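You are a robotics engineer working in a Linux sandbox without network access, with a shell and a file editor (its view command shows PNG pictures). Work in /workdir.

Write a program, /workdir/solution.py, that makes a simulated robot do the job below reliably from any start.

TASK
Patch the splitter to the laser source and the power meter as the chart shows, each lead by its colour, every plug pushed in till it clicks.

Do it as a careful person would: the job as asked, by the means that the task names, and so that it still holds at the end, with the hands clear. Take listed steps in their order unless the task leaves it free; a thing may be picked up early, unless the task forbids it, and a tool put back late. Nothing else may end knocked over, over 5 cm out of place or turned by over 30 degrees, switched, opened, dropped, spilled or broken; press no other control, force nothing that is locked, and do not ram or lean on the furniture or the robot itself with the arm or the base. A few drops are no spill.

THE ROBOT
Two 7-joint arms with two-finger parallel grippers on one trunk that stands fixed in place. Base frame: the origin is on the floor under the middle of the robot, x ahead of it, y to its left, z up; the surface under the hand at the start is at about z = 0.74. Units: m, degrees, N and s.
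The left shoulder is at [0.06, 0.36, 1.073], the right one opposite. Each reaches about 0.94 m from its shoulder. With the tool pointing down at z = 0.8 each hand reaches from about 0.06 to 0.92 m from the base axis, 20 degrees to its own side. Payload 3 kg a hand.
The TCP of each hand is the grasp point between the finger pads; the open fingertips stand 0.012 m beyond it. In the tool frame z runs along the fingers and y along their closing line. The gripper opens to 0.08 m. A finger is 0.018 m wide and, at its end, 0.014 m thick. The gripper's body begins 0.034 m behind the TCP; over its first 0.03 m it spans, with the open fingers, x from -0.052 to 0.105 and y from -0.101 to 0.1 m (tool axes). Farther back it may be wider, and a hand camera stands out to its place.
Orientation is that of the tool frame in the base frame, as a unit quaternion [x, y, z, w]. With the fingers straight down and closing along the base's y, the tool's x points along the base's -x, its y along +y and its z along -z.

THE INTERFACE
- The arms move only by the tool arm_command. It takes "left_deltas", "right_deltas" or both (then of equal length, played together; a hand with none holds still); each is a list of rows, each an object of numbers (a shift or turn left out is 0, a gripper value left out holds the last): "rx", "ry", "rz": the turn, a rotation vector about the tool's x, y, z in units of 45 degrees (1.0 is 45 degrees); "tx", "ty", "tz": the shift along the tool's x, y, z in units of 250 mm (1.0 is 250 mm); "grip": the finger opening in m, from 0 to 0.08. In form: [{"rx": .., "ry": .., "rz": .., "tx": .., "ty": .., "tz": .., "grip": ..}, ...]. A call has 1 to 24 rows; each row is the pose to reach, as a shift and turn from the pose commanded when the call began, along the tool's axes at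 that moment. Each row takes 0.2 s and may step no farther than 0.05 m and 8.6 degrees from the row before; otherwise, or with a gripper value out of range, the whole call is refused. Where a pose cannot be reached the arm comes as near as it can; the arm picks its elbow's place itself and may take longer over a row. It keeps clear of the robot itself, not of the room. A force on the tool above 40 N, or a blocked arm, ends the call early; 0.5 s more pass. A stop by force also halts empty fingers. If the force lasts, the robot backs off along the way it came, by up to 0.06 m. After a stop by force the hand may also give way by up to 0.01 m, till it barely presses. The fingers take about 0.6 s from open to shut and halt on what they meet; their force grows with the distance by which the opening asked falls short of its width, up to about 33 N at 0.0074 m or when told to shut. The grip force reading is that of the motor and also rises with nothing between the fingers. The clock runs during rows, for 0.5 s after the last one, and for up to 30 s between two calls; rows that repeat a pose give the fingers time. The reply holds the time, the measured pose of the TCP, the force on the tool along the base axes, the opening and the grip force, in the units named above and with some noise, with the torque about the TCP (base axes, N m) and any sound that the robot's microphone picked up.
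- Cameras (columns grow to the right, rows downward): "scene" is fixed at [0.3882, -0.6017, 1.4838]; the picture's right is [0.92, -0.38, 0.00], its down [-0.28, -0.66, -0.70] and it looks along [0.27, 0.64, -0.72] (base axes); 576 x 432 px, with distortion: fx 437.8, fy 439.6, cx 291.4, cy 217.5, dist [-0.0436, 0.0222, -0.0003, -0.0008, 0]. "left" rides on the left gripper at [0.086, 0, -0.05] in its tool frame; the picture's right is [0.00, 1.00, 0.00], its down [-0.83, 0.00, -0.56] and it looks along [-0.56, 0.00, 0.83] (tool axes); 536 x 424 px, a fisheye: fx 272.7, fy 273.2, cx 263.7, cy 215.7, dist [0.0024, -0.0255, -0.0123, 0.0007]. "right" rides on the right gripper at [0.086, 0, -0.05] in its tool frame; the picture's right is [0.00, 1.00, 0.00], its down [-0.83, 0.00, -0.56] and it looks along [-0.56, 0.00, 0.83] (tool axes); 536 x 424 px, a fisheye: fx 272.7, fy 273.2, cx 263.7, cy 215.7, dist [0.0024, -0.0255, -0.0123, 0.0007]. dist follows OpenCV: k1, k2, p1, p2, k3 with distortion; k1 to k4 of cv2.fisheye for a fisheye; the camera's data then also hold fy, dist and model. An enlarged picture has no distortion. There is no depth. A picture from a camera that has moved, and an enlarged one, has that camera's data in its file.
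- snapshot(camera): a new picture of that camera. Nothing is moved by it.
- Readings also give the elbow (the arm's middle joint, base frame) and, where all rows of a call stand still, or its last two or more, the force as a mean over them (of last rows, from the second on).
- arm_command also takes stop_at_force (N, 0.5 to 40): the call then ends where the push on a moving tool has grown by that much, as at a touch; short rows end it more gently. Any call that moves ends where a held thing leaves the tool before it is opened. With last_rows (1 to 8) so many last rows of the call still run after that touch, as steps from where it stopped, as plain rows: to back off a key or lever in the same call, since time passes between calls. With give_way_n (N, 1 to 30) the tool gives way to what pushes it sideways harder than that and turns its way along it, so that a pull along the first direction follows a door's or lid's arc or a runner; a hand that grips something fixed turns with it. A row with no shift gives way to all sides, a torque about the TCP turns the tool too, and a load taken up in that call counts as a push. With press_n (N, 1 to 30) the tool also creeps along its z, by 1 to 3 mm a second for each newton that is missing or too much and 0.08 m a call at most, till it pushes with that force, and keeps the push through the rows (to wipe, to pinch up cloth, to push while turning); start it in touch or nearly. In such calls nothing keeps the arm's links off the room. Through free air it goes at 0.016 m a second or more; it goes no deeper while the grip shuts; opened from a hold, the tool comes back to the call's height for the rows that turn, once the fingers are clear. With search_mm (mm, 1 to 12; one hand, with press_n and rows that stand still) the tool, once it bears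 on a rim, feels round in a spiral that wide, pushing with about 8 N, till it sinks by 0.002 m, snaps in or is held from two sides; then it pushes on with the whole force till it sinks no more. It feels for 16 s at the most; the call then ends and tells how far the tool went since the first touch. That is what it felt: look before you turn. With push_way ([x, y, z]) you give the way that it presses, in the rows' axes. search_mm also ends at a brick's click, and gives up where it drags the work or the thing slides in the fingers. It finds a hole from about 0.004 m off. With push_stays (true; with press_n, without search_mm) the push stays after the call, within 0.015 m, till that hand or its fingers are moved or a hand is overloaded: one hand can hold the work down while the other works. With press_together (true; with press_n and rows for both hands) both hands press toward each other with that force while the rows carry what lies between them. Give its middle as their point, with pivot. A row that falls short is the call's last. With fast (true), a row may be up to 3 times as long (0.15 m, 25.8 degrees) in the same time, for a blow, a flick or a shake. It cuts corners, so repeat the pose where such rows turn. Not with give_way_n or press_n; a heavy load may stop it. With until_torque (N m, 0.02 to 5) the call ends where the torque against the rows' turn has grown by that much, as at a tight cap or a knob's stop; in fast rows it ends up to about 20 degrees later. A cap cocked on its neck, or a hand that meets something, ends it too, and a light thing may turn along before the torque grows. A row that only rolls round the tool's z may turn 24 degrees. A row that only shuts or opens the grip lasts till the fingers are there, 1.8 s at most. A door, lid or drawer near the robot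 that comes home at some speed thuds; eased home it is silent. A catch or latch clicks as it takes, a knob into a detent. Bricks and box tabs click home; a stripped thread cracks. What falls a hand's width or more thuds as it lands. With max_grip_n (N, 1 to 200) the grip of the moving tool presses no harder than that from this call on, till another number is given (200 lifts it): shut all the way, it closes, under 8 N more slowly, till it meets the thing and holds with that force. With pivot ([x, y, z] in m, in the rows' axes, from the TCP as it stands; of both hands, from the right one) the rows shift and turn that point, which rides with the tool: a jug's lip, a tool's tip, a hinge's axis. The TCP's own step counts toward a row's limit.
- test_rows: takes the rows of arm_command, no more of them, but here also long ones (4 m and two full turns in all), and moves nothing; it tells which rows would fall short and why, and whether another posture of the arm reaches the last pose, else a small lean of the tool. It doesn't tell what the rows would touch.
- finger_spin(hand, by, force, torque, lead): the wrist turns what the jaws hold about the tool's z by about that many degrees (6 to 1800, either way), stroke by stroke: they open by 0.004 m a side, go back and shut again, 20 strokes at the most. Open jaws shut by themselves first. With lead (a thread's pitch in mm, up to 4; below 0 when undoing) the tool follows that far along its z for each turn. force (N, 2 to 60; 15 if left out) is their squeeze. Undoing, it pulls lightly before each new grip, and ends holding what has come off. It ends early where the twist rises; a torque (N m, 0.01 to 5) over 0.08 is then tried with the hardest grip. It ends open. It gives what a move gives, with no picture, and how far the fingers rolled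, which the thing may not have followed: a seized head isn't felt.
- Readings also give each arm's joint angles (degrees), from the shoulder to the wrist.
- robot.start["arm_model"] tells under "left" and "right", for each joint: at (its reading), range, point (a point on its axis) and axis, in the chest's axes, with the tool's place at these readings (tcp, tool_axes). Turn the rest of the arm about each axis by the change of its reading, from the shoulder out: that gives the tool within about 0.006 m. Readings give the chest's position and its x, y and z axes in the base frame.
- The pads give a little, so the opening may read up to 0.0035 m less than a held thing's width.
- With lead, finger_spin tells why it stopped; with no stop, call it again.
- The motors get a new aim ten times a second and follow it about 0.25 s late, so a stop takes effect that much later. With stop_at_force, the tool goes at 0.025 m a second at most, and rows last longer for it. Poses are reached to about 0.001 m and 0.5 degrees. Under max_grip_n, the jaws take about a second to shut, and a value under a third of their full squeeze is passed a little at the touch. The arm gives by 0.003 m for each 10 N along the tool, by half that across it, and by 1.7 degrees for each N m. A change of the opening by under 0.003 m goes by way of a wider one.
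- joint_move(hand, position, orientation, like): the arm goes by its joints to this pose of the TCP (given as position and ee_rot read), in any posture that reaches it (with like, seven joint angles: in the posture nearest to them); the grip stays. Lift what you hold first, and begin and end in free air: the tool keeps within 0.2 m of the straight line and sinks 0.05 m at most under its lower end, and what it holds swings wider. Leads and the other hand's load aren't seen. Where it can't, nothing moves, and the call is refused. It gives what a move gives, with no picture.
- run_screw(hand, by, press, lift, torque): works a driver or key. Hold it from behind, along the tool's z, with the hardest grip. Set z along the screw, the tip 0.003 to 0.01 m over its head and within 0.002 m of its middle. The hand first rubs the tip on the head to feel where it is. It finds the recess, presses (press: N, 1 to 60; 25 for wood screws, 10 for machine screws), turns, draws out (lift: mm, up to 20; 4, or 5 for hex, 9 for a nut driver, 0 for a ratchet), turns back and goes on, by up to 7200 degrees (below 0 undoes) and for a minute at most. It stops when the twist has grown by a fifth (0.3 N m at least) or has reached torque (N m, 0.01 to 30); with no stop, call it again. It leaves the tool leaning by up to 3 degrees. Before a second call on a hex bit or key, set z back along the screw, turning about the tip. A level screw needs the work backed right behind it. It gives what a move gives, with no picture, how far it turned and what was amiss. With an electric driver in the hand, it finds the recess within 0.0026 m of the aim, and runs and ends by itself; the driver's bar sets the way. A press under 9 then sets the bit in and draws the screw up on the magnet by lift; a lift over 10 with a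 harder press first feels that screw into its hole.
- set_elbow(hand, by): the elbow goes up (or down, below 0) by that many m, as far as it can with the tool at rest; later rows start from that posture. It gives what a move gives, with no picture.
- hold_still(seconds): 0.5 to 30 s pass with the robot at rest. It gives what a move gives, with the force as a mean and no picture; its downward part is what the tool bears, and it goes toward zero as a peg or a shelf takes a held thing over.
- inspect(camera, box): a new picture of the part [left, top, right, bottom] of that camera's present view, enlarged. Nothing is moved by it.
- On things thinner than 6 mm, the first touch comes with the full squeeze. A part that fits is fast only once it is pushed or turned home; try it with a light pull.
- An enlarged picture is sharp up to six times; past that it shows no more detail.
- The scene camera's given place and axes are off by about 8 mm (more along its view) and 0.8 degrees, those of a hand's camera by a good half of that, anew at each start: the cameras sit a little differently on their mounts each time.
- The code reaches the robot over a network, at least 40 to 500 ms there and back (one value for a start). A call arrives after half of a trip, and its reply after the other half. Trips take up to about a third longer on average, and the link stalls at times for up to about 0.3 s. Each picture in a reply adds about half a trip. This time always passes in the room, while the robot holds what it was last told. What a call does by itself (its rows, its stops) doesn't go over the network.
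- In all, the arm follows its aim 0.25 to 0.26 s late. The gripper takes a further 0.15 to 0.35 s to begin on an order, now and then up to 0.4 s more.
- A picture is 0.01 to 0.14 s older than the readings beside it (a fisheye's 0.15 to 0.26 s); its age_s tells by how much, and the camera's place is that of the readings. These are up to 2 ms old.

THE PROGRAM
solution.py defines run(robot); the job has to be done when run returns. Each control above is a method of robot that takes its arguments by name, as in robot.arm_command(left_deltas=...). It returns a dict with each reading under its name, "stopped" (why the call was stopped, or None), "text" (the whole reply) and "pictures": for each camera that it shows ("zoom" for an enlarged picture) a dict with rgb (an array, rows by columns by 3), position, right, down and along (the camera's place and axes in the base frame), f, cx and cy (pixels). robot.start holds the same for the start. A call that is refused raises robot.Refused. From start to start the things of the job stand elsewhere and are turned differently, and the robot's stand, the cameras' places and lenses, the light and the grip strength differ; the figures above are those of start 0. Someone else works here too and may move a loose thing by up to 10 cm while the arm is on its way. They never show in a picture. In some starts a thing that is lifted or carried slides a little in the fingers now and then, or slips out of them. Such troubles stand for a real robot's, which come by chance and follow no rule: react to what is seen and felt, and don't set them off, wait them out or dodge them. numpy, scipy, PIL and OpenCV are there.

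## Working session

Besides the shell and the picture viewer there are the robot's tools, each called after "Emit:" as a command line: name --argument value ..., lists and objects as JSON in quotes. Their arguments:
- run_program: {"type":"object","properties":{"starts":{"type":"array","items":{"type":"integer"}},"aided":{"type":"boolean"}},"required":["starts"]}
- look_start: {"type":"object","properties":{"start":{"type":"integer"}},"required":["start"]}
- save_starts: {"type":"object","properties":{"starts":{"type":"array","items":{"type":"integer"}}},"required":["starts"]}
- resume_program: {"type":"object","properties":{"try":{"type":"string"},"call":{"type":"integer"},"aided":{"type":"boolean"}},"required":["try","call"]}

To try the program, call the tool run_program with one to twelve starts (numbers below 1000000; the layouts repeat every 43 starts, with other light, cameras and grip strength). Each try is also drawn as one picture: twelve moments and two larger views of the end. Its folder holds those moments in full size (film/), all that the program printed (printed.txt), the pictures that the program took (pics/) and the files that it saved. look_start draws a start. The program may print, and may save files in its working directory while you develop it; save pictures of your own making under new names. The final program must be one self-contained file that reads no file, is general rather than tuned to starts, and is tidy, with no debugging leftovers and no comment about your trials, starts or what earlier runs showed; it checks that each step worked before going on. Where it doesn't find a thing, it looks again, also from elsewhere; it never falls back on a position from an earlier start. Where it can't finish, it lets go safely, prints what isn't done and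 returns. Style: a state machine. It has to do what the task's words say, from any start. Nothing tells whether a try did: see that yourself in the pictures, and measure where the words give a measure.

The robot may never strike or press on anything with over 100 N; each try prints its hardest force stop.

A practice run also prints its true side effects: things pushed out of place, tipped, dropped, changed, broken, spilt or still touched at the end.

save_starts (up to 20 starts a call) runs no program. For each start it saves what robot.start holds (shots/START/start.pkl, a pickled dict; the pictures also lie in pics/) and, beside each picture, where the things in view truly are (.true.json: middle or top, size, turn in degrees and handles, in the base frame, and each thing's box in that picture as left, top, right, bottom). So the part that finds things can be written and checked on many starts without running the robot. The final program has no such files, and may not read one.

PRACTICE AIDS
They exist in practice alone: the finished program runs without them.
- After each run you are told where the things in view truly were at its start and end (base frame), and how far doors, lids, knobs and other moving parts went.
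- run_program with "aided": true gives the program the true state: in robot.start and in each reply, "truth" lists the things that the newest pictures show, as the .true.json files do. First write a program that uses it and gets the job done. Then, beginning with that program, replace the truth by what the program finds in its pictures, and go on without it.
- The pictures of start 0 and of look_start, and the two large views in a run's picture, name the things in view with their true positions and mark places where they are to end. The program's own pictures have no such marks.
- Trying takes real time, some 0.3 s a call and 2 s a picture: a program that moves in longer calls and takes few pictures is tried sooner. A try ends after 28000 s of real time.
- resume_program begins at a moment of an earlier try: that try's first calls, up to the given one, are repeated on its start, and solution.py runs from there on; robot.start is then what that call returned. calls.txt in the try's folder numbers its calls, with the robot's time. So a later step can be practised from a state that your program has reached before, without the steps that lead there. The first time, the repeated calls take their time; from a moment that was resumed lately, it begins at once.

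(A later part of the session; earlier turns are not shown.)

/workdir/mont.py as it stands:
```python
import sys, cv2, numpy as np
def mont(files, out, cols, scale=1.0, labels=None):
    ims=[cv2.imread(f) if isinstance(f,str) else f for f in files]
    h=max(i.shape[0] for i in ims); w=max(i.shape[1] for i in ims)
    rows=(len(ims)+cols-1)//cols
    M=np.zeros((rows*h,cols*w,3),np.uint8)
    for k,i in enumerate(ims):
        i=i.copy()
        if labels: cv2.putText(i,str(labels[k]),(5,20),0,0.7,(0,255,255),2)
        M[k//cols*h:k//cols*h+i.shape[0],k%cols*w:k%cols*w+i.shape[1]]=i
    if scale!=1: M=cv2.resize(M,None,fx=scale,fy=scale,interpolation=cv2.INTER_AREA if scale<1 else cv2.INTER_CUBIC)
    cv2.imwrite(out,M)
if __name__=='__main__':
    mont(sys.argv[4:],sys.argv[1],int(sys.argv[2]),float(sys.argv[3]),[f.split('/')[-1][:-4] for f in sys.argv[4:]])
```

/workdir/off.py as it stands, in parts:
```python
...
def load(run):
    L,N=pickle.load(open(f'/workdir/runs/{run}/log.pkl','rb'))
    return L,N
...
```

```bash
cd /workdir && cat src/h_job.py
```

```text
# --------------------------------------------------------------------------- the job

class State(Enum):
    FIND_BOXES = auto()
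    CALIBRATE = auto()
    READ_CHART = auto()
    SURVEY = auto()
    CHOOSE = auto()
    LIFT = auto()
    SPREAD = auto()
    PICK = auto()
    LAY_DOWN = auto()
    CARRY = auto()
    ALIGN = auto()
    PUSH = auto()
    RELEASE = auto()
    CHECK = auto()
    RECOVER = auto()
    PARK = auto()
    DONE = auto()


@dataclass
class Task:
    """One plug on its way to one socket. If another hand must insert it, it is handed on via the bench."""
    plug: Plug
    box: Box
    label: str
    grip: Grip
    hand: str
    inserter: str
    misses: int = 0


class Job:
    """The state machine: each state is a method that gives the next state, or raises Trouble."""

    def __init__(self, robot):
        self.rig = Rig(robot)
        self.boxes = make_boxes()
        self.labels, self.chart = {}, {}
        self.views, self.plugs = [], []
        self.task = None
        self.held = None  # the plug between the fingers, and the tool's pose when it was there
        self.colour = None  # the lead that is being worked on
        self.lifter = None  # the hand from which that lead hangs
        self.spread_out = set()
        self.tries, self.lifts, self.setbacks = Counter(), Counter(), Counter()
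        self.tried_grips, self.tried_places = [], []
        self.vanished = []  # sightings that a closer look did not bear out
        self.stalls = 0
        self.unconfirmed = []

    def run(self):
        state = State.FIND_BOXES
        while state is not State.DONE:
            try:
                state = getattr(self, state.name.lower())()
            except (Trouble, ValueError, self.rig.robot.Refused) as trouble:
                print(f"{state.name}: {trouble}")
                self.stalls += 1
                self.setbacks[self.colour] += 1
                state = State.RECOVER if state is not State.PARK and self.stalls < MOST_STALLS + 3 else State.DONE
        self.report()

    # ----------------------------------------------------------------------- helpers

    def bench(self, hand):
        return self.rig.arms[hand].camera.socket_z - SOCKET_HEIGHT

    def box_of(self, label):
        return next(box for box in self.boxes.values() if label in box.offsets)

    def open_labels(self):
        return [label for box in self.boxes.values() for label in box.empty()]

    def rest_pose(self, hand):
        return np.array([0.6, 0.36 * SIDE[hand] - 0.04, 1.03]), tool_axes(0, 0)

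    def raise_hands(self):
        """Bring the fingertips over the tops of the boxes."""
        low = {hand: [(arm.position - arm.axes[:, 2] * (0.88 - arm.position[2]), arm.axes)]
               for hand, arm in self.rig.arms.items() if arm.position[2] < 0.865}
        if low:
            self.rig.move(low, step=0.02)

    def locate_boxes(self, views):
        """Bring the boxes' poses up to date, each from the nearest view that shows it."""
        sockets = {id(view): find_sockets(view, view.camera.socket_z) for view in views}
        for box in self.boxes.values():
            for view in sorted(views, key=lambda view: np.linalg.norm(view.project(box.middle) - view.size / 2)):
                if box.locate(view, sockets[id(view)]):
                    break

    def measure_box(self, hand, box):
        """Refine a box's pose from close by; give the view, or None if no empty socket showed in it."""
        self.rig.move({hand: [self.rig.view_pose(hand, box.middle, 0.23, 32, 0, tool_axes(0, TILT))]})
        view = self.rig.look(hand, box.front(0.05))
        fits = box.measure(view, (35 if len(box.offsets) == 1 else 18) * MM)
        box.adjust(fits)
        return view if fits else None

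    def held_plug(self):
        plug, pose = self.held
        return plug.carried(pose, self.rig.arms[self.task.hand].pose())

    def measure_held(self):
        """Look at the plug between the fingers; it may have slid in them."""
        arm, guess = self.rig.arms[self.task.hand], self.held_plug()
        if arm.gap < 4 * MM:
            raise Trouble("the plug has left the fingers")
        for leeway in (0.009, 0.018):
            span = guess.centre + lattice([-0.033, 0.032], [-0.012, 0.012], [-leeway, leeway]) @ guess.axes().T
            plug = fit_held_plug(self.rig.look(arm.name, span), guess)
            if plug:
                self.held = plug, arm.pose()
                return plug
        raise Trouble(f"no {guess.colour} plug is seen between the fingers")

    def check_hold(self):
        """The plug must lie level enough, and deep enough in the fingers, to be pushed home."""
        plug, (position, axes) = self.measure_held(), self.rig.arms[self.task.hand].pose()
        tilt = np.degrees(np.arcsin(axes[:, 2] @ plug.axes()[:, 0]))
        if not self.task.grip.tilt - 6 < tilt < 30 or (position - plug.centre) @ plug.axes()[:, 2] > 13.5 * MM:
            raise Trouble(f"the {plug.colour} plug lies badly in the fingers")

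    def pose_at_socket(self, back, left=0.0, up=0.0):
        """The tool's pose for the plug's tip to stand so far from the socket's mouth, pointing at it."""
        box, pose = self.task.box, self.rig.arms[self.task.hand].pose()
        tip = box.socket(self.task.label) + frame(box.yaw) @ [-back, left, up]
        return self.held_plug().tool_pose_for(pose, tip, box.yaw, 0.0)

    # ----------------------------------------------------------------------- getting ready

    def find_boxes(self):
        """Sweep along the back of the bench till all three fronts are found."""
        self.boxes, self.labels = make_boxes(), {}
        back = 0.04 * (self.stalls % 3)
        self.rig.move({hand: [(np.array([0.56 - back, y, 0.98 + back]), tool_axes(0, TILT))]
                       for hand, y in zip(HANDS, (0.14, -0.22))})
        z = BENCH_Z + SOCKET_HEIGHT + (0.0, 0.012, -0.012, 0.0)[self.stalls % 4]
        for hand, y in (("left", 0.02), ("right", -0.24), ("left", 0.24), ("right", -0.08), ("right", -0.4)):
            missing = [box for box in self.boxes.values() if box.middle is None]
            if missing:
                view = self.rig.look(hand, lattice([0.72, 0.84], [y - 0.2, y + 0.2], [z]))
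                sockets = find_sockets(view, z)
                for box in missing:
                    box.locate(view, sockets)
        if any(box.middle is None for box in self.boxes.values()):
            raise Trouble("not all three instruments are seen")
        return State.CALIBRATE

    def calibrate(self):
        """Each hand looks at a row of sockets from six poses, which shows how its camera is mounted."""
        own = {"left": self.boxes["splitter"], "right": self.boxes["meter"]}
        views = {hand: [] for hand in HANDS}
        for distance, elevation, bearing, *lean in (
                (0.21, 45, 0, 0, 0, 0), (0.21, 38, -20, -40, 10, 0), (0.22, 38, 0, 0, 10, 22),
                (0.21, 38, 20, 40, 10, 0), (0.25, 26, 0, 0, 30, -22), (0.22, 28, 0, 0, 20, 0)):
            self.rig.move({hand: [self.rig.view_pose(hand, box.middle + [0, 0.03 * SIDE[hand], 0], distance,
                                                     elevation, bearing, tool_axes(*lean))]
                           for hand, box in own.items()})
            for hand, box in own.items():
                views[hand].append(self.rig.look(hand, box.front(0.04)))
        for hand, box in own.items():
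            if not fit_mount(self.rig.arms[hand].camera, views[hand], box):
                raise Trouble(f"the {hand} camera's views of the {box.name} don't agree")
            self.labels.update({label: socket_label(views[hand][-1], box, label) for label in box.offsets})
        return State.READ_CHART

    def read_chart(self):
        """The left hand takes a close look at the source while the right one reads the chart."""
        source, y = self.boxes["source"], self.boxes["splitter"].middle[1] - 0.04
        back = 0.04 * (self.stalls % 3)
        self.rig.move({"left": [(np.array([0.68, source.middle[1], 0.9]), tool_axes(0, TILT))],
                       "right": [(np.array([0.58 - back, y - 0.08, 0.98]), tool_axes(0, 55))]})
        view = self.measure_box("left", source)
        if view is None:
            raise Trouble("the source's socket is not seen")
        self.labels.update({label: socket_label(view, source, label) for label in source.offsets})
        view = self.rig.look("right", lattice([WALL_X], [y - 0.27 - back, y + 0.27 + back], [0.85, 1.15]))
        self.chart = all(self.labels.values()) and read_chart(view, self.labels)
        if not self.chart:
            raise Trouble("the chart can't be read")
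        self.stalls = 0
        return State.SURVEY

    # ----------------------------------------------------------------------- one plug

    def survey(self):
        """Look the bench over from above; after a stall, from farther back or farther out."""
        if not self.open_labels():
            return State.CHECK
        back, out = ((0.0, 0.0), (0.1, 0.0), (0.0, 0.12), (-0.08, -0.04))[self.stalls % 4]
        self.raise_hands()
        middles = {hand: SIDE[hand] * (0.22 + out) - 0.04 for hand in HANDS}
        poses = {hand: (np.array([0.556 - back, y, 1.02]), tool_axes(0, 0)) for hand, y in middles.items()}
        self.rig.travel(poses, grip=dict.fromkeys(HANDS, OPENING))
        self.views = [
            self.rig.look(hand, lattice([0.43 - back, 0.83], y + way * np.array([-0.04, 0.27]), [BENCH_Z]))
            for hand, y in middles.items() for way in (-1, 1)]
        self.locate_boxes(self.views)
        plugs = [plug for view in self.views
                 for plug in find_plugs(view, view.camera.socket_z - SOCKET_HEIGHT + 6 * MM)
                 if not self.is_plugged_in(plug)]
        self.plugs = distinct(plugs)
        return State.CHOOSE

    def is_plugged_in(self, plug):
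        """Whether this sighting is of a plug in a socket, or of a blue part of a box."""
        raised = plug.view.at_height(plug.view.project(plug.at(NOSE_END)), plug.view.camera.socket_z + PLUG_TOP)
        for box in self.boxes.values():
            for label in box.offsets:
                ahead, left, _ = (raised - box.socket(label)) @ frame(box.yaw)
                length = 0.045 if box.plugged.get(label) == plug.colour else 0.015
                if abs(left) < 0.015 and -length < ahead < 0.015:
                    return True
        return any(box.encloses(plug.centre[None], 0) for box in self.boxes.values())

    def ends_of(self, colour):
        """The loose plugs of this lead that are seen most surely."""
        def doubt(plug):
            refuted = sum(np.linalg.norm(plug.centre - old.centre) < 0.015 for old in self.vanished)
            return 0.2 * refuted - plug.score

        loose = sum(self.chart[label] == colour for label in self.open_labels())
        return sorted((plug for plug in self.plugs if plug.colour == colour), key=doubt)[:loose]

    def is_begun(self, colour):
        return any(colour in box.plugged.values() for box in self.boxes.values())

    def socket_ys(self, colour):
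        return [self.box_of(label).socket(label)[1] for label in self.chart if self.chart[label] == colour]

    def lead_cost(self, colour):
        """Finish a lead once begun, go from the middle of the bench outward, and put off what gives trouble."""
        ends = self.ends_of(colour)
        middle = np.mean([self.socket_ys(other) for other in LEAD_HUES])
        cost = 4 * abs(middle_of(ends)[1] - middle) if ends else 1.5
        return cost - 4 * self.is_begun(colour) - 2 * (self.lifts[colour] > 0) + 0.7 * self.setbacks[colour]

    def order_cost(self, plug, label):
        """Of a lead's two ends, begin with a cramped socket or else the nearer one, and don't cross them."""
        box = self.box_of(label)
        y, goal = plug.centre[1], box.socket(label)[1]
        cramped = holds_for(box, label, self.boxes.values())[0] == STEEP_TILT
        cost = 0.8 * self.tries[label] + 7 * ramp(plug.score, 0.7, 0.5) + 6 * abs(goal - y) - 2 * cramped
        for other in self.ends_of(plug.colour):
            cost += 4 * ((y - other.centre[1]) * (goal - np.mean(self.socket_ys(plug.colour))) < 0)
        return cost

    def choose(self):
        """Take the next lead: it is lifted and spread till it lies well, then its plugs go in one by one."""
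        labels = [label for label in self.open_labels() if self.tries[label] < TRIES_PER_SOCKET]
        if not labels:
            return State.CHECK
        self.colour = colour = min((self.chart[label] for label in labels), key=self.lead_cost)
        ends = self.ends_of(colour)
        if not ends:
            raise Trouble(f"no loose {colour} plug is seen")
        options = [(plug, label, self.grips_for(plug, label, BENCH_Z))
                   for plug in ends for label in labels if self.chart[label] == colour]
        options = [option for option in options if option[2]]
        if not self.is_begun(colour) and self.lifts[colour] < LIFTS_PER_LEAD:
            easy = {id(plug) for plug, _, grips in options if grips[0].cost < 2.5 + 0.4 * self.lifts[colour]}
            if colour not in self.spread_out or len(easy) < 2 or not lie_side_by_side(ends):
                return State.LIFT
        for option in sorted(options, key=lambda option: option[2][0].cost + self.order_cost(*option[:2])):
            self.task = self.task_for(*option)
            if self.task:
                return State.PICK
        raise Trouble(f"no {colour} plug is seen where a hand can take it")

    def task_for(self, plug, label, grips):
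        """Give the plug to the hand that takes it best; None if it or its socket is out of reach."""
        box = self.box_of(label)
        near_first = sorted(HANDS, key=lambda hand: -SIDE[hand] * (box.socket(label) + plug.centre)[1])
        inserters = [hand for hand in near_first if self.reaches_socket(hand, box, label)]
        ways = [(hand, self.reachable_grip(hand, grips)) for hand in near_first if inserters]
        ways = [(grip.cost + 3 * (hand not in inserters) + 0.3 * count, hand, grip)
                for count, (hand, grip) in enumerate(ways) if grip]
        if not ways:
            return None
        _, hand, grip = min(ways, key=lambda way: way[0])
        return Task(plug, box, label, grip, hand, hand if hand in inserters else inserters[0])

    def lift(self):
        """Pinch the lead half way along and raise it slowly till it hangs clear of all the others."""
        rig, colour, ends = self.rig, self.colour, self.ends_of(self.colour)
        self.lifts[colour] += 1
        self.spread_out.discard(colour)
        centre = (loop_end(ends) + middle_of(ends)) / 2
        hand, idle = HANDS if centre[1] + np.mean(self.socket_ys(colour)) > -0.04 else HANDS[::-1]
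        arm, bench = rig.arms[hand], self.bench(hand)
        eye = rig.view_pose(hand, centre, 0.3, 72, 0, tool_axes(0, -10))
        rig.move({hand: [eye], idle: [self.rest_pose(idle)]})
< truncated lines 299-315 >
...uble(f"the {colour} lead has left the fingers")
        return State.SPREAD

    def spread(self):
        """Let the hanging plugs down on a bare place and draw the loop back, so that they point ahead."""
        rig, hand, colour = self.rig, self.lifter, self.colour
        waiting_x = np.mean([box.middle[0] for box in self.boxes.values()]) - WAITING_DISTANCE
        forward = [] if any(box.plugged for box in self.boxes.values()) else [0.03, 0.06, 0.09]
        xs = waiting_x + np.array([0.0, -0.02, *forward])
        axes = tool_axes(-90 * SIDE[hand], 0)
        places = places_to_spread(colour, self.views, xs, np.mean(self.socket_ys(colour)), self.tried_places)
        for place in places[:60:6]:
            bend = np.array([place[0] - LOOP_LENGTH, place[1], self.bench(hand) + fingertip_drop(axes)])
            arc = [(bend + [ahead, 0, up], axes) for ahead, up in SPREADING_ARC]
            if rig.reaches(hand, arc):
                break
        else:
            raise Trouble("no place to spread the lead is in reach")
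        self.tried_places.append(place)
        rig.go(hand, *arc, gentle=True)
        self.spread_out.add(colour)
        self.drop_loop()
        return State.SURVEY

    def drop_loop(self):
        hand, self.lifter = self.lifter, None
        position, axes = self.rig.arms[hand].pose()
        self.rig.set_fingers(hand, OPENING)
        self.rig.move({hand: [(position + 0.04 * UP, axes), (position + [0.14, 0, 0.14], axes)]})

    def grips_for(self, plug, label, bench):
        boxes = self.boxes.values()
        tilt, holds = holds_for(self.box_of(label), label, boxes)
        return plan_grips(plug, places_to_hold(plug, holds), boxes, bench, self.tried_grips, tilt, holds)

    def reaches_socket(self, hand, box, label):
        return self.rig.reaches(hand, [pushing_pose(box, label, along) for along in (-0.08, -0.03, 0.01)])

    def reachable_grip(self, hand, grips):
        tested = []
        for grip in grips:
            low, high = yaw_range(hand, grip.point)
            if low < grip.yaw < high and len(tested) < 4 and all(abs(grip.yaw - yaw) > 15 for yaw in tested):
                tested.append(grip.yaw)
                if self.rig.reaches(hand, [grip.pose(BENCH_Z, back) for back in (0.12, -0.005)]):
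                    return grip
        return None

    def pick(self):
        """Look at the plug from close by, go down round it till the fingertips touch, and shut them."""
        task, rig = self.task, self.rig
        hand, arm, bench = task.hand, rig.arms[task.hand], self.bench(task.hand)
        self.tries[task.label] += 1
        idle = next(other for other in HANDS if other != hand)
        eye = rig.view_pose(hand, task.plug.centre, 0.21, 90 - TILT, task.grip.yaw, tool_axes(task.grip.yaw, -10))
        rig.move({hand: [eye], idle: [self.rest_pose(idle)]})
        for reach in (0.07, 0.18):
            task.plug = plug = self.sight_plug(reach)
            grips = self.grips_for(plug, task.label, bench)
            if grips and grips[0].cost < 5:
                break
        task.grip = grip = self.reachable_grip(hand, grips)
        if grip is None:
            raise Trouble(f"the {plug.colour} plug can't be taken where it lies")
        self.grasp(hand, grip)
        yaw = plug.yaw + wrap(2 * (grip.yaw - plug.yaw)) / 2
        along = (arm.measured_position - plug.centre) @ plug.axes()[:, 0]
        centre = arm.measured_position - heading(yaw)[0] * along
        centre[2] = bench + PLUG_TOP
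        self.held = Plug(plug.colour, centre, yaw), arm.pose()
        if grip.along < BOOT_END:
            return State.LAY_DOWN
        rig.go(hand, (arm.measured_position + 3 * MM * UP - heading(yaw)[0] * cover_ahead(plug, grip.along),
                      arm.measured_axes), step=0.01)
        square = 7.4 * MM < arm.gap < 9.4 * MM
        if not square:
            self.spread_out.discard(plug.colour)
        return State.CARRY if grip.fit_to_insert and square and hand == task.inserter else State.LAY_DOWN

    def sight_plug(self, reach):
        """Find the chosen plug again in a view that reaches so far back along its cable."""
        task = self.task
        span = lattice([-reach, 0.05], [-0.75 * reach, 0.75 * reach], [0])
        view = self.rig.look(task.hand, task.plug.centre + span @ task.plug.axes().T)
        plugs = [plug for plug in find_plugs(view, self.bench(task.hand) + PLUG_HEIGHT)
                 if plug.colour == task.plug.colour and not self.is_plugged_in(plug)
                 and np.linalg.norm(plug.centre - task.plug.centre) < 0.025]
        if not plugs:
            self.vanished.append(task.plug)
            raise Trouble(f"the {task.plug.colour} plug is no longer where it was")
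        return max(plugs, key=lambda plug: plug.score)

    def grasp(self, hand, grip):
        rig, bench = self.rig, self.bench(hand)
        self.tried_grips.append(grip)
        rig.move({hand: [grip.pose(bench, 0.115)]}, step=0.02, grip={hand: grip.opening})
        rig.go(hand, grip.pose(bench, 0.016), step=0.01, stop_at_force=8)
        rig.touch_down(hand, grip.pose(bench))
        rig.set_fingers(hand, 0.0)
        if rig.arms[hand].gap < (0.5 * MM if grip.along < BOOT_END else 3 * MM):
            raise Trouble(f"the fingers missed the {self.colour} lead")

    def lay_down(self):
        """Put the plug where it can be taken well; a lead held by its cable is drawn away from the boxes."""
        task, rig = self.task, self.rig
        if task.grip.along < BOOT_END:
            away = -heading(task.plug.yaw)[0] - [1.0, 0.0, 0.0]
            away *= 0.08 / max(np.linalg.norm(away), 1.0)
            rig.shift(task.hand, away + 2 * MM * UP, step=0.01, stop_at_force=6)
        else:
            poses = rig.arms[task.hand].pose(), self.pose_to_lay_down()
            high = self.bench(task.hand) + 0.1
            rig.go(task.hand, *((np.array([x, y, high]), axes) for (x, y, _), axes in poses), step=0.02)
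            rig.go(task.hand, (poses[1][0] + 0.018 * UP, poses[1][1]), step=0.01, stop_at_force=8)
            rig.touch_down(task.hand, poses[1])
            rig.shift(task.hand, MM * UP)
        self.let_go()
        return State.SURVEY

    def pose_to_lay_down(self):
        """The tool's pose that sets the held plug on a free place, turned toward the boxes."""
        task, plug = self.task, self.held_plug()
        position, axes = self.rig.arms[task.hand].pose()
        grip_yaw = np.degrees(np.arctan2(-axes[0, 1], axes[1, 1]))
        turn = np.clip(wrap(plug.yaw), -15, 15) - wrap(plug.yaw)
        turn = np.clip(turn, *(yaw_range(task.hand, position) * 0.9 - grip_yaw))
        anchor = next((box.socket(label) for box in self.boxes.values()
                       for label, colour in box.plugged.items() if colour == plug.colour), None)
        goal_y = plug.centre[1] if task.hand == task.inserter else 0.02 * SIDE[task.inserter]
        for place in free_places(plug, self.views, self.boxes.values(), anchor, goal_y)[:200:10]:
            point = place + heading(plug.yaw + turn)[0] * task.grip.along
            pose = replace(task.grip, yaw=grip_yaw + turn, point=point).pose(self.bench(task.hand))
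            if all(self.rig.reaches(hand, [pose]) for hand in (task.hand, task.inserter)):
                return pose
        raise Trouble("no place to lay the plug is in reach")

    def let_go(self):
        for hand, arm in self.rig.arms.items():
            if arm.gap < 0.013:
                self.rig.set_fingers(hand, OPENING)
        self.held = None
        self.raise_hands()

    def carry(self):
        """Bring the plug in front of its socket, high enough to see the row of sockets under it."""
        task, rig = self.task, self.rig
        arm = rig.arms[task.hand]
        goal = self.pose_at_socket(0.06, up=0.052)
        rig.go(task.hand, (np.array([*arm.measured_position[:2], goal[0][2]]), arm.measured_axes), step=0.015)
        self.check_hold()
        goal = self.pose_at_socket(0.06, up=0.052)
        start = arm.measured_position
        line = start + np.linspace(0, 1, 12)[:, None] * (goal[0] - start)
        bow = 0.0
        while any(box.encloses(line - [bow, 0, 0] - 0.015 * UP, 0.035) for box in self.boxes.values()):
            bow += 0.01
        turned = [(start - [bow, 0, 0], arm.measured_axes), (goal[0] - [bow, 0, 0], goal[1])] if bow else []
        rig.go(task.hand, *turned, goal, step=0.02)
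        for margin, left in ((0.05, 0.0), (0.15, 0.03), (0.15, -0.03)):
            if left:
                rig.go(task.hand, self.pose_at_socket(0.07, left, 0.06), step=0.02)
            view = rig.look(task.hand, task.box.front(margin))
            if task.box.locate(view, find_sockets(view, view.camera.socket_z)):
                return State.ALIGN
        raise Trouble(f"the {task.box.name} is not seen where it was")

    def sight_socket(self):
        """Measure the socket from close by, past the plug's cable on one side or the other."""
        task, box = self.task, self.task.box
        for left in (0.02, -0.02, 0.0):
            self.rig.go(task.hand, self.pose_at_socket(0.018, left * SIDE[task.hand], 0.036), step=0.015)
            span = box.socket(task.label) + lattice([0], [-0.035, 0.035], [-0.015, 0.015]) @ frame(box.yaw).T
            view = self.rig.look(task.hand, span)
            socket = box.measure(view, 17 * MM).get(task.label)
            if socket:
                if len(box.empty()) == 1 or abs(socket.yaw - box.yaw) > 2:
                    box.yaw = socket.yaw
                box.middle = box.middle + socket.centre - box.socket(task.label)
                return
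        raise Trouble(f"socket {task.label} is not seen")

    def align(self):
        """Close in on the socket's mouth, correcting by sight after every step."""
        task, box = self.task, self.task.box
        self.sight_socket()
        self.check_hold()
        aim = np.array([0.0, -0.3 if task.misses else 0.5]) * MM
        self.rig.go(task.hand, self.pose_at_socket(0.012, *aim), step=0.01, stop_at_force=6)
        for count in range(7):
            miss = (self.measure_held().at(TIP) - box.socket(task.label)) @ frame(box.yaw)
            if miss[0] > -6.5 * MM and np.abs(miss[1:] - aim).max() < (0.5 + 0.1 * count) * MM:
                return State.PUSH
            self.rig.go(task.hand, self.pose_at_socket(max(5 - count, 3) * MM, *aim), step=0.004)
        raise Trouble(f"the plug can't be lined up with socket {task.label}")

    def depth(self):
        box = self.task.box
        return (self.held_plug().at(TIP) - box.socket(self.task.label)) @ heading(box.yaw)[0]

    def push(self):
        """Feel the nose into the mouth, then push on in short steps till the latch clicks."""
        task, rig = self.task, self.rig
        arm, ahead, clicks = rig.arms[task.hand], heading(task.box.yaw)[0], rig.clicks

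        def unlatched():
            return rig.clicks == clicks and arm.gap > 4 * MM

        rig.shift(task.hand, ahead * (6 * MM - self.depth()), step=0.001, stop_at_force=5)
        while unlatched() and 2.5 * MM < self.depth() < 0.02 and -arm.force @ ahead < 11:
            rig.shift(task.hand, ahead * 2 * MM)
        if unlatched():
            rig.feel_in(task.hand, ahead)
        if rig.clicks > clicks:
            return State.RELEASE
        depth = self.depth()
        print(f"PUSH: no click at socket {task.label}, {depth / MM:.0f} mm past its mouth")
        rig.shift(task.hand, -ahead * (depth + 0.018), step=0.004, stop_at_force=15)
        task.misses += 1
        if task.misses > 1:
            raise Trouble(f"the plug doesn't go into socket {task.label}")
        return State.CARRY

    def release(self):
        """Let go, and see that the plug stays home."""
        task, box = self.task, self.task.box
        self.let_go()
        box.plugged[task.label] = task.plug.colour
        self.stalls = 0
        self.confirm(task.hand, box, [task.label])
        return State.SURVEY

    def confirm(self, hand, box, labels):
        """Look at plugged sockets, again from the sides if need be; give those that are not seen right."""
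        for bearing in (0, 20, -20):
            target = np.mean([box.socket(label) for label in labels], axis=0)
            eye = self.rig.view_pose(hand, target, 0.22, 42, box.yaw + bearing, tool_axes(box.yaw, 5))
            self.rig.move({hand: [eye]})
            span = [box.socket(label) + lattice([-0.035, 0.01], [-0.035, 0.035], [0]) for label in labels]
            view = self.rig.look(hand, np.vstack(span))
            labels = [label for label in labels if not is_seated(view, box, label, box.plugged[label])]
            if not labels:
                break
        else:
            sockets = find_sockets(view, view.camera.socket_z)
            for label in replace(box, plugged={}).match(sockets, 12 * MM):
                if label in labels:
                    print(f"socket {label} is empty again")
                    del box.plugged[label]
        return [label for label in labels if label in box.plugged]

    # ----------------------------------------------------------------------- ending

    def check(self):
        """Go over every plugged socket once more."""
        self.raise_hands()
        before, self.unconfirmed = len(self.open_labels()), []
        for box in self.boxes.values():
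            hand, idle = HANDS if box.middle[1] > -0.04 else HANDS[::-1]
            if box.plugged:
                self.rig.move({idle: [self.rest_pose(idle)]})
                self.unconfirmed += self.confirm(hand, box, list(box.plugged))
        return State.SURVEY if len(self.open_labels()) > before else State.PARK

    def recover(self):
        """Put down what is held, get clear, and begin again from a look at the bench."""
        if self.lifter:
            arm = self.rig.arms[self.lifter]
            x, y, z = arm.position
            low = self.bench(arm.name) + 0.025
            self.rig.move({arm.name: [(np.array([max(x - 0.7 * (z - low), 0.32), y, low]), arm.axes)]}, step=0.02)
            self.drop_loop()
        elif self.held and self.rig.arms[self.task.hand].gap > 3 * MM and self.stalls < MOST_STALLS:
            return State.LAY_DOWN
        self.let_go()
        if self.stalls >= MOST_STALLS:
            return State.PARK
        return State.SURVEY if self.chart else State.FIND_BOXES

    def park(self):
        self.raise_hands()
        self.rig.move({hand: [self.rest_pose(hand)] for hand in HANDS})
        return State.DONE

    def report(self):
        if self.open_labels():
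            print("Not done: no plug in socket", ", ".join(self.open_labels()))
        if self.unconfirmed:
            print("Clicked, but not seen to be home: socket", ", ".join(self.unconfirmed))
        if not self.open_labels() and not self.unconfirmed:
            print("All five leads are patched; every plug clicked and is seen to be home.")


def run(robot):
    Job(robot).run()
```

```bash
cd /workdir && cat q1.py off.py q10.py dev.py; ls runs | tail -14
```

```text
from off import *
def calls(run,a,b,text=False):
    L,N=load(run)
    for i in range(a,b):
        n,k,r=L[i]
        if n in('hold_still',): continue
        s=f'{i} {n[:8]} '
        for h in HANDS:
            if h+'_deltas' in k or k.get('hand')==h:
                if h+'_position' in r: s+=f"{h[0]} n{len(k.get(h+'_deltas',[]))} {np.round(np.array(r[h+'_position'])*1000,1)} F{r[h+'_contact_force']} g{r[h+'_finger_gap']*1000:.1f} "
        s+=str({a:b for a,b in k.items() if 'deltas' not in a} or '')+' '+str(r.get('stopped') or '')+' '+str(r.get('heard') or '')
        print(s)
        if text and n=='arm_command': print('    ',r['text'][:300].split('\n')[0])
if __name__=='__main__': calls(sys.argv[1],int(sys.argv[2]),int(sys.argv[3]),len(sys.argv)>4)
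import glob, pickle, time, types, sys
for _f in sorted(glob.glob('/workdir/src/*.py')): exec(compile(open(_f).read(),_f,'exec'))
from mont import mont
np.set_printoptions(suppress=True,linewidth=200)
def load(run):
    L,N=pickle.load(open(f'/workdir/runs/{run}/log.pkl','rb'))
    return L,N
def pic(p):
    q=dict(p); q['rgb']=cv2.imdecode(np.frombuffer(p['rgb'],np.uint8),1); return q
def cams(L): return {h:Camera(pic(L[0][2]['pictures'][h])) for h in HANDS}
def views(L,C=None):
    C=C or cams(L); out=[]
    for i,(n,k,r) in enumerate(L):
        if n=='inspect':
            v=View(pic(r['pictures']['zoom']),C[k['camera']]); v.hand=k['camera']; v.call=i; v.truth=r.get('truth'); out.append(v)
    return out
def bgr(v): return np.clip(v.rgb if hasattr(v,'rgb') else v,0,255).astype(np.uint8)[...,::-1].copy()
def state_at(run,call):
    L,N=load(run); C=cams(L); s=[n for n in N if n['kind']=='state' and n['call']<=call][-1]; B=make_boxes()
    for n,(m,y,p) in s['boxes'].items(): b=B[n]; b.middle,b.yaw,b.plugged=m,y,dict(p)
    for h,(e,z) in s['cams'].items(): C[h].error,C[h].socket_z=e,z
    return L,N,C,B
def view(L,C,i):
    n,k,r=L[i]; v=View(pic(r['pictures']['zoom']),C[k['camera']]); v.hand=k['camera']; v.call=i; v.truth=r.get('truth'); return v
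def looks(L,a,b): return [i for i in range(a,min(b+1,len(L))) if L[i][0]=='inspect']
from off import *
ims=[];labs=[]
for a in sys.argv[2:]:
    if '_' in a: run=a; L,N=load(run); C=cams(L); continue
    i=int(a)
    while L[i][0]!='inspect': i+=1
    im=bgr(view(L,C,i)); s=480/max(im.shape[:2]); ims.append(cv2.resize(im,None,fx=s,fy=s,interpolation=cv2.INTER_AREA)); labs.append(f'{run[9:]}@{i}')
mont(ims,'tmp/q10.png',int(sys.argv[1]),1.0,labs)


# ---- development wrapper (not part of the final file)
import pickle as _pk, time as _tm, traceback as _tb
class _Log:
    def __init__(s,robot):
        s._r=robot; s.Refused=robot.Refused; s.log=[]; s.n=0; s.start=robot.start; s.log.append(('start',{},s.pack(robot.start))); s.truth=robot.start.get('truth'); s.t=0; s.notes=[]
    def pack(s,r):
        r2=dict(r); r2['pictures']={}
        for c,p in r.get('pictures',{}).items():
            q=dict(p); q['rgb']=cv2.imencode('.png',np.ascontiguousarray(p['rgb']))[1].tobytes(); r2['pictures'][c]=q
        return r2
    def __getattr__(s,name):
        f=getattr(s._r,name)
        def call(**k):
            r=f(**k); s.log.append((name,k,s.pack(r))); s.t=r.get('time_s',s.t)
            if r.get('truth'): s.truth=r['truth']
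            return r
        return call
def _note(kind,**k): _L.notes.append(dict(kind=kind,call=len(_L.log)-1,t=_L.t,**k))
def _pl(p): return dict(colour=p.colour,centre=p.centre,yaw=float(p.yaw),pitch=float(p.pitch),score=float(p.score))
def _wrap(name,after):
    f=getattr(Job,name)
    def g(s,*a,**k):
        if name.upper() in State.__members__:
            _note('state',name=name,boxes={n:(b.middle,b.yaw,dict(b.plugged)) for n,b in s.boxes.items()},cams={h:(a.camera.error,a.camera.socket_z) for h,a in s.rig.arms.items()})
            if len(_L.log)>_LIMIT: print('limit'); return State.DONE
        try: r=f(s,*a,**k)
        except Trouble as e: _note('trouble',name=name,text=str(e)); raise
        if after: after(s,r)
        return r
    setattr(Job,name,g)
def _task(s,r):
    t=s.task
    if t: _note('task',plug=_pl(t.plug),label=t.label,hand=t.hand,inserter=t.inserter,grip=t.grip,gap=s.rig.arms[t.hand].gap,next=r.name) if t.grip is None else _note('task',plug=_pl(t.plug),label=t.label,hand=t.hand,inserter=t.inserter,grip=dict(vars(t.grip)),gap=s.rig.arms[t.hand].gap,next=r.name)
def _held(s,p):
    t=s.task; a=s.rig.arms[t.hand]; F=a.measured_axes@tool_axes(0,TILT).T
    _note('held',plug=_pl(p),rel=(p.centre-a.measured_position)@F,miss=(p.at(TIP)-t.box.socket(t.label))@frame(t.box.yaw),dyaw=p.yaw-t.box.yaw,tilt=np.degrees(np.arccos(-a.measured_axes[2,2])))
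def _grasp(s,r):
    g=s.tried_grips[-1]; _note('grasp',colour=s.colour,grip=dict(vars(g)),gaps={h:a.gap for h,a in s.rig.arms.items()})
_A={'grasp':_grasp,'spread':lambda s,r:_note('spread',place=s.tried_places[-1]),'pick':_task,'measure_held':_held,'survey':lambda s,r:_note('plugs',plugs=[_pl(p) for p in s.plugs]),
    'push':lambda s,r:_note('push',next=r.name,label=s.task.label,depth=s.depth(),force=s.rig.arms[s.task.hand].force),'confirm':lambda s,r:_note('confirm',left=r)}
for _n in {x.name.lower() for x in State if x.name!='DONE'}|set(_A): _wrap(_n,_A.get(_n))
_run=run; _LIMIT=1100
def run(robot):
    global _L
    _L=_Log(robot); t=_tm.time(); c=_tm.process_time()
    try: _run(_L)
    except BaseException: print(_tb.format_exc()[-700:])
    finally:
        _pk.dump((_L.log,_L.notes),open('log.pkl','wb')); print(f'began {_tm.strftime("%H:%M:%S",_tm.gmtime(t))} real {_tm.time()-t:.0f} cpu {_tm.process_time()-c:.0f} calls {len(_L.log)-1}')
028_start94
028_start96
029_start131
029_start135
029_start136
029_start138
029_start140
029_start141
029_start143
029_start147
029_start149
029_start152
029_start154
029_start160
```

```bash
cd /workdir && python3 q1.py 029_start131 128 140; echo; python3 q1.py 029_start131 373 382; echo; python3 q1.py 029_start136 565 600; echo; python3 q1.py 029_start140 476 490; cat runs/029_start136/printed.txt runs/029_start140/printed.txt
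```

```text
129 inspect {'camera': 'right', 'box': [191, 102, 336, 248]}  
130 test_row   
131 arm_comm r n8 [ 517.3 -323.9  862.6] F[0.4, -0.5, 0.0] g18.2   
132 arm_comm r n11 [ 533.7 -296.7  770.2] F[0.4, 0.4, -0.3] g18.2 {'stop_at_force': 8}  
133 arm_comm r n9 [ 537.5 -292.1  757.2] F[0.2, 0.1, -0.3] g18.2 {'stop_at_force': 3}  
134 arm_comm r n17 [ 536.5 -293.6  754.5] F[-0.1, 0.1, -0.1] g18.0 {'stop_at_force': 3} stopped in row 9 (right hand): the force on the tool passed its limit at 40 N (the readings are from after the stop); the commanded pose is now the measured one 
135 arm_comm r n2 [ 536.7 -293.6  755.6] F[-0.4, -0.3, -0.5] g18.2   
136 arm_comm r n1 [ 536.7 -293.6  755.6] F[-0.2, 0.4, -0.3] g7.7   
137 arm_comm r n3 [ 530.6 -303.1  757.6] F[0.2, 0.4, 0.1] g7.7   
138 arm_comm r n7 [ 531.3 -302.6  846.8] F[-1.2, 0.2, -0.3] g7.7   

373 inspect {'camera': 'right', 'box': [192, 106, 337, 250]}  
374 test_row   
375 arm_comm r n7 [ 526.1 -184.8  862.4] F[0.3, 0.1, -0.4] g18.3   
376 arm_comm r n11 [ 529.4 -218.   771.7] F[0.7, -0.6, -0.1] g18.3 {'stop_at_force': 8}  
377 arm_comm r n9 [ 529.  -223.1  757.2] F[-0.1, 0.1, 0.8] g18.3 {'stop_at_force': 3}  
378 arm_comm r n6 [ 529.3 -223.4  754.5] F[-0.1, 0.6, 1.1] g18.2 {'stop_at_force': 3} stopped in row 6 (right hand): the force on the tool passed its limit at 40 N (the readings are from after the stop); the commanded pose is now the measured one 
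379 arm_comm r n2 [ 529.3 -223.4  754.5] F[-1.2, 0.0, 0.4] g18.2   
380 arm_comm r n1 [ 529.3 -223.5  754.5] F[0.0, 0.1, -0.3] g7.9   
381 arm_comm r n2 [ 529.5 -223.3  757.7] F[-0.2, 0.1, 0.0] g7.9   

565 test_row   
566 test_row   
567 arm_comm l n5 [512.5 140.3 878.4] F[-0.8, -1.0, 0.6] g17.7 r n5 [ 599.5 -399.5 1029.8] F[-0.2, 0.8, -0.8] g18.5   
569 inspect {'camera': 'left', 'box': [190, 105, 336, 250]}  
570 test_row   
571 arm_comm l n7 [471.8 135.6 863.3] F[-0.6, -0.5, 0.2] g17.7   
572 arm_comm l n11 [504.2 135.9 769.9] F[-0.3, -0.2, 1.0] g17.7 {'stop_at_force': 8}  
573 arm_comm l n8 [510.9 136.7 758. ] F[0.9, 0.6, 0.5] g17.7 {'stop_at_force': 3}  
574 arm_comm l n8 [510.8 136.5 754.6] F[0.7, 0.1, -0.2] g17.7 {'stop_at_force': 3}  
575 arm_comm l n1 [510.7 136.6 754.6] F[-0.6, 0.4, -0.2] g8.5   
576 arm_comm l n2 [510.2 135.6 758.1] F[0.0, 1.0, -0.5] g8.5   
577 arm_comm l n7 [511.2 136.5 844.9] F[-0.9, 0.0, 0.8] g8.5   
579 inspect {'camera': 'left', 'box': [230, 231, 325, 337]}  
580 arm_comm l n11 [692.5 144.9 844.2] F[0.1, 0.4, 0.1] g8.5   
582 inspect {'camera': 'left', 'box': [200, 244, 340, 316]}  
583 arm_comm l n13 [778.8 163.9 832.2] F[-3.1, 0.1, -1.2] g8.1  stopped in row 9 (left hand): the force on the tool passed its limit at 48 N (the readings are from after the stop); the commanded pose is now the measured one 
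584 test_row   
585 test_row   
586 arm_comm l n9 [669.7 162.6 840. ] F[1.0, 1.3, 0.6] g8.1   
587 arm_comm l n8 [670.5 164.9 773.8] F[-0.3, -0.8, 0.1] g8.1 {'stop_at_force': 8}  
588 arm_comm l n10 [670.1 165.  766.1] F[0.4, 0.2, 1.5] g8.1 {'stop_at_force': 3} stopped in row 6 (left hand): the force on the tool changed by as much as was asked; the commanded pose now lies on the row's line, as far along as the tool got 
589 arm_comm l n2 [670.5 164.8 766.7] F[-0.3, 0.0, 0.9] g8.1   
590 arm_comm l n2 [670.3 164.9 767.3] F[1.0, -0.6, 1.3] g8.1   
591 arm_comm l n1 [670.3 164.9 767.2] F[0.3, 0.1, -0.3] g18.4   
592 arm_comm l n7 [631.3 164.  872.7] F[0.7, -0.9, 0.3] g18.4   
593 arm_comm l n7 [ 455.   180.  1019.9] F[-1.0, -0.7, 0.0] g18.4 r n7 [ 455.  -259.4 1020.7] F[-0.7, -0.9, 0.5] g18.5   
595 inspect {'camera': 'left', 'box': [71, 19, 302, 308]}  
596 inspect {'camera': 'left', 'box': [232, 19, 459, 308]}  
597 inspect {'camera': 'right', 'box': [65, 22, 296, 313]}  
598 inspect {'camera': 'right', 'box': [225, 23, 459, 313]}  
599 arm_comm l n7 [523.1 167.3 965.7] F[0.6, -0.1, -0.6] g18.4 r n7 [ 599.7 -399.7 1029.7] F[-0.4, -0.3, 0.2] g18.5   

477 inspect {'camera': 'right', 'box': [143, 58, 384, 289]}  
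478 test_row   
479 arm_comm r n24 [ 346.9 -134.5  880.4] F[0.2, -0.4, -0.1] g18.4   
480 arm_comm r n4 [ 337.9 -136.7  869.1] F[0.0, 0.5, -0.3] g18.4   
481 arm_comm r n11 [ 337.9 -137.3  768.8] F[-0.6, 0.3, 0.5] g18.4 {'stop_at_force': 8}  
482 arm_comm r n8 [ 338.  -136.5  757.1] F[0.1, -0.2, 0.2] g18.4 {'stop_at_force': 3}  
483 arm_comm r n11 [ 338.6 -137.   752.8] F[-0.3, -0.2, 0.1] g18.4 {'stop_at_force': 3}  
484 arm_comm r n1 [ 337.3 -137.2  752.7] F[0.0, 0.1, 0.0] g3.7  stopped in row 1 (right hand): the force on the tool passed its limit at 40 N (the readings are from after the stop); the commanded pose is now the measured one 
485 arm_comm r n2 [ 337.6 -137.4  762.5] F[0.1, 0.3, 0.9] g3.7   
486 arm_comm r n24 [ 337.  -137.9  994. ] F[0.1, 0.0, 0.1] g3.7 {'stop_at_force': 4}  
487 arm_comm r n6 [ 337.6 -138.  1042.3] F[-0.3, 0.0, 0.8] g3.7 {'stop_at_force': 4}  
488 test_row   
489 arm_comm r n24 [ 530.6  -87.1 1038.4] F[-0.1, -0.6, -1.1] g3.7   
ALIGN: the left hand was stopped on its way
All five leads are patched; every plug clicked and is seen to be home.
began 04:47:17 real 1665 cpu 122 calls 728
LIFT: the fingers missed the blue lead
LIFT: the fingers missed the blue lead
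LIFT: the fingers missed the blue lead
LIFT: the fingers missed the blue lead
All five leads are patched; every plug clicked and is seen to be home.
began 04:48:07 real 1510 cpu 132 calls 720
```

```bash
cd /workdir && sed -n 290,320p src/h_job.py; grep -n "def fingertip_drop" -A8 src/*.py
```

```text
        """Pinch the lead half way along and raise it slowly till it hangs clear of all the others."""
        rig, colour, ends = self.rig, self.colour, self.ends_of(self.colour)
        self.lifts[colour] += 1
        self.spread_out.discard(colour)
        centre = (loop_end(ends) + middle_of(ends)) / 2
        hand, idle = HANDS if centre[1] + np.mean(self.socket_ys(colour)) > -0.04 else HANDS[::-1]
        arm, bench = rig.arms[hand], self.bench(hand)
        eye = rig.view_pose(hand, centre, 0.3, 72, 0, tool_axes(0, -10))
        rig.move({hand: [eye], idle: [self.rest_pose(idle)]})
        view = rig.look(hand, centre + lattice([-0.15, 0.15], [-0.13, 0.13], [0]))
        ends = [plug for plug in find_plugs(view, bench + PLUG_HEIGHT)
                if plug.colour == colour and not self.is_plugged_in(plug)][:2]
        grips = [grip for plug in ends
                 for grip in plan_grips(plug, places_on_loop(plug), self.boxes.values(), bench, self.tried_grips)]
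        grips.sort(key=lambda grip: grip.cost + 0.02 * abs(grip.yaw + 90 * SIDE[hand]))
        grip = self.reachable_grip(hand, grips)
        if grip is None:
            self.lifts[colour] += 2
            raise Trouble(f"the {colour} lead can't be taken by its loop")
        self.grasp(hand, grip)
        self.lifter = hand
        x, y, z = arm.measured_position
        rig.shift(hand, 0.01 * UP)
        rig.go(hand, (np.array([min(x, 0.48), y, z + 0.29]), arm.measured_axes), step=0.01, stop_at_force=4)
        if arm.gap < 0.5 * MM:
            raise Trouble(f"the {colour} lead has left the fingers")
        return State.SPREAD

    def spread(self):
        """Let the hanging plugs down on a bare place and draw the loop back, so that they point ahead."""
        rig, hand, colour = self.rig, self.lifter, self.colour
src/b_geom.py:21:def fingertip_drop(axes):
src/b_geom.py-22-    """How far the lowest edge of the fingertips lies under the TCP."""
src/b_geom.py-23-    return np.abs(axes[2]) @ [9 * MM, 0.0, 12 * MM]
src/b_geom.py-24-
src/b_geom.py-25-
src/b_geom.py-26-def yaw_range(hand, point):
src/b_geom.py-27-    """The yaws that the wrist allows over this point: it turns farther toward the other arm's side."""
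src/b_geom.py-28-    bearing = np.degrees(np.arctan2(point[1] - SIDE[hand] * SHOULDER[1], point[0] - SHOULDER[0]))
src/b_geom.py-29-    return np.sort([bearing + SIDE[hand] * 108, -SIDE[hand] * 160])
```

```bash
cd /workdir && python3 q10.py 3 029_start136 569 579 582 595 596 && ls runs/029_start136 runs/029_start136/film | head -40 && python3 - <<'E'
from off import *
L,N=load('029_start136')
for n in N:
    if 560<=n['call']<=660 and n['kind'] in('state','task','held','trouble'):
        if n['kind']=='state': print(n['call'],n['name'],{k:(np.round(v[0],4),round(v[1],1),v[2]) for k,v in n['boxes'].items()} if n['name'] in('align','carry') else '')
        elif n['kind']=='task': print(n['call'],n['label'],n['hand'],n['grip'])
        elif n['kind']=='held': print(n['call'],'held',np.round(n['rel']*1000,1),np.round(n['miss']*1000,1),n['dyaw'],n['tilt'],n['plug'])
print(L[583][2]['text'][:1500])
E
```

```text
runs/029_start136:
calls.txt
film
film.png
log.pkl
pics
printed.txt
solution.py

runs/029_start136/film:
00_0s.png
01_42s.png
02_88s.png
03_143s.png
04_206s.png
05_293s.png
06_407s.png
07_571s.png
08_752s.png
09_926s.png
10_1087s.png
11_1205s.png
562 choose 
566 pick 
576 OUT left {'along': -0.003, 'point': array([0.51056492, 0.13640791, 0.74852769]), 'yaw': np.float64(0.8134515073051318), 'tilt': 20.0, 'opening': 0.018000000000000002, 'fit_to_insert': True, 'cost': np.float64(0.003253806029220527)}
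576 carry {'source': (array([0.7845, 0.1496, 0.7833]), np.float64(2.3), {}), 'splitter': (array([ 0.7859, -0.0525,  0.7839]), np.float64(-1.4), {'4': 'red', '1': 'blue', '2': 'orange', '3': 'green'}), 'meter': (array([ 0.7761, -0.3206,  0.7839]), np.float64(-1.7), {'D': 'red', 'A': 'blue', 'B': 'orange', 'C': 'green'})}
579 held [ 3.3  1.  -9.6] [-241.6   -1.7   52.6] -1.2851451111516385 20.168391358561113 {'colour': 'yellow', 'centre': array([0.51410971, 0.13761178, 0.83527216]), 'yaw': 1.0290686382110108, 'pitch': 1.3291201798072316, 'score': 0.892523467540741}
582 align {'source': (array([0.9087, 0.1619, 0.7831]), np.float64(2.3), {}), 'splitter': (array([ 0.7859, -0.0525,  0.7839]), np.float64(-1.4), {'4': 'red', '1': 'blue', '2': 'orange', '3': 'green'}), 'meter': (array([ 0.7761, -0.3206,  0.7839]), np.float64(-1.7), {'D': 'red', 'A': 'blue', 'B': 'orange', 'C': 'green'})}
583 recover 
583 lay_down 
592 survey 
598 choose 
598 lift 
611 spread 
618 survey 
626 choose 
631 pick 
641 IN left {'along': -0.003, 'point': array([0.51023224, 0.08193536, 0.74852772]), 'yaw': np.float64(0.04040216015900455), 'tilt': 20.0, 'opening': 0.018000000000000002, 'fit_to_insert': True, 'cost': np.float64(0.0001616086406360182)}
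641 carry {'source': (array([0.7967, 0.1551, 0.7837]), np.float64(2.3), {}), 'splitter': (array([ 0.7859, -0.0525,  0.7839]), np.float64(-1.4), {'4': 'red', '1': 'blue', '2': 'orange', '3': 'green'}), 'meter': (array([ 0.7761, -0.3206,  0.7839]), np.float64(-1.7), {'D': 'red', 'A': 'blue', 'B': 'orange', 'C': 'green'})}
644 held [ 3.2  1.1 -9.6] [-247.8   39.6   52.4] 1.9818795629105197 20.169003409162976 {'colour': 'yellow', 'centre': array([0.51230339, 0.08273335, 0.83670256]), 'yaw': 0.6021519707591162, 'pitch': -0.8396624537412108, 'score': 0.9683159589767456}
647 align {'source': (array([0.7967, 0.1551, 0.7837]), np.float64(2.3), {}), 'splitter': (array([ 0.7859, -0.0525,  0.7839]), np.float64(-1.4), {'4': 'red', '1': 'blue', '2': 'orange', '3': 'green'}), 'meter': (array([ 0.7761, -0.3206,  0.7839]), np.float64(-1.7), {'D': 'red', 'A': 'blue', 'B': 'orange', 'C': 'green'})}
651 held [ 3.1  1.  -9.3] [-19.6  18.   36.3] -0.04543200007208559 20.871130750939482 {'colour': 'yellow', 'centre': array([0.74057586, 0.05802816, 0.81988937]), 'yaw': -1.4101543116319122, 'pitch': -0.23676134324440623, 'score': 0.9995060563087463}
654 held [ 2.8  0.9 -9.4] [-11.6   0.5   0.6] 0.0009989365770799452 21.448126024649614 {'colour': 'yellow', 'centre': array([0.74810348, 0.04024753, 0.78380119]), 'yaw': -1.3637233749827467, 'pitch': 0.49816067875678705, 'score': 0.9799684286117554}
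657 held [ 2.7  0.8 -9.3] [-4.7  0.2  1.1] 0.005225077653621124 20.75560127322787 {'colour': 'yellow', 'centre': array([0.75502534, 0.03977958, 0.78462878]), 'yaw': -1.3594972339062055, 'pitch': -0.1276772713137742, 'score': 0.9485002160072327}
657 push 
time_s: 974.1
left_position: [0.7788, 0.1639, 0.8322]
left_ee_rot: [-0.015, 0.989, 0.002, 0.147]
left_contact_force: [-3.1, 0.1, -1.2]
left_torque: [-0.1, -0.31, 0.04]
left_finger_gap: 0.0081
left_grip_force: 21.9
left_joint angles: [1.4, 47.3, 16.2, 90.6, -32.0, 30.2, 38.7]
left_elbow: [0.3445, 0.3315, 1.228]
right_position: [0.6, -0.3999, 1.0288]
right_ee_rot: [0.001, 1.0, 0.001, -0.001]
right_contact_force: [1.4, -0.3, -1.1]
right_torque: [0.02, 0.12, 0.02]
right_finger_gap: 0.0185
right_grip_force: 0.1
right_joint angles: [37.8, 1.9, -42.3, 123.2, 1.7, 55.5, -5.4]
right_elbow: [0.1509, -0.3633, 1.3857]
left joints allow a turn about the tool's z of: [260.0, -130.0]
chest position: [0.0008, -0.0, 1.0732]
chest axes: [[1.0, 0.0001, -0.0007], [-0.0001, 1.0, 0.0], [0.0007, 0.0, 1.0]]
stops so far: 1, the hardest at 48 N
stopped in row 9 (left hand): the force on the tool passed its limit at 48 N (the readings are from after the stop); the commanded pose is now the measured one
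```

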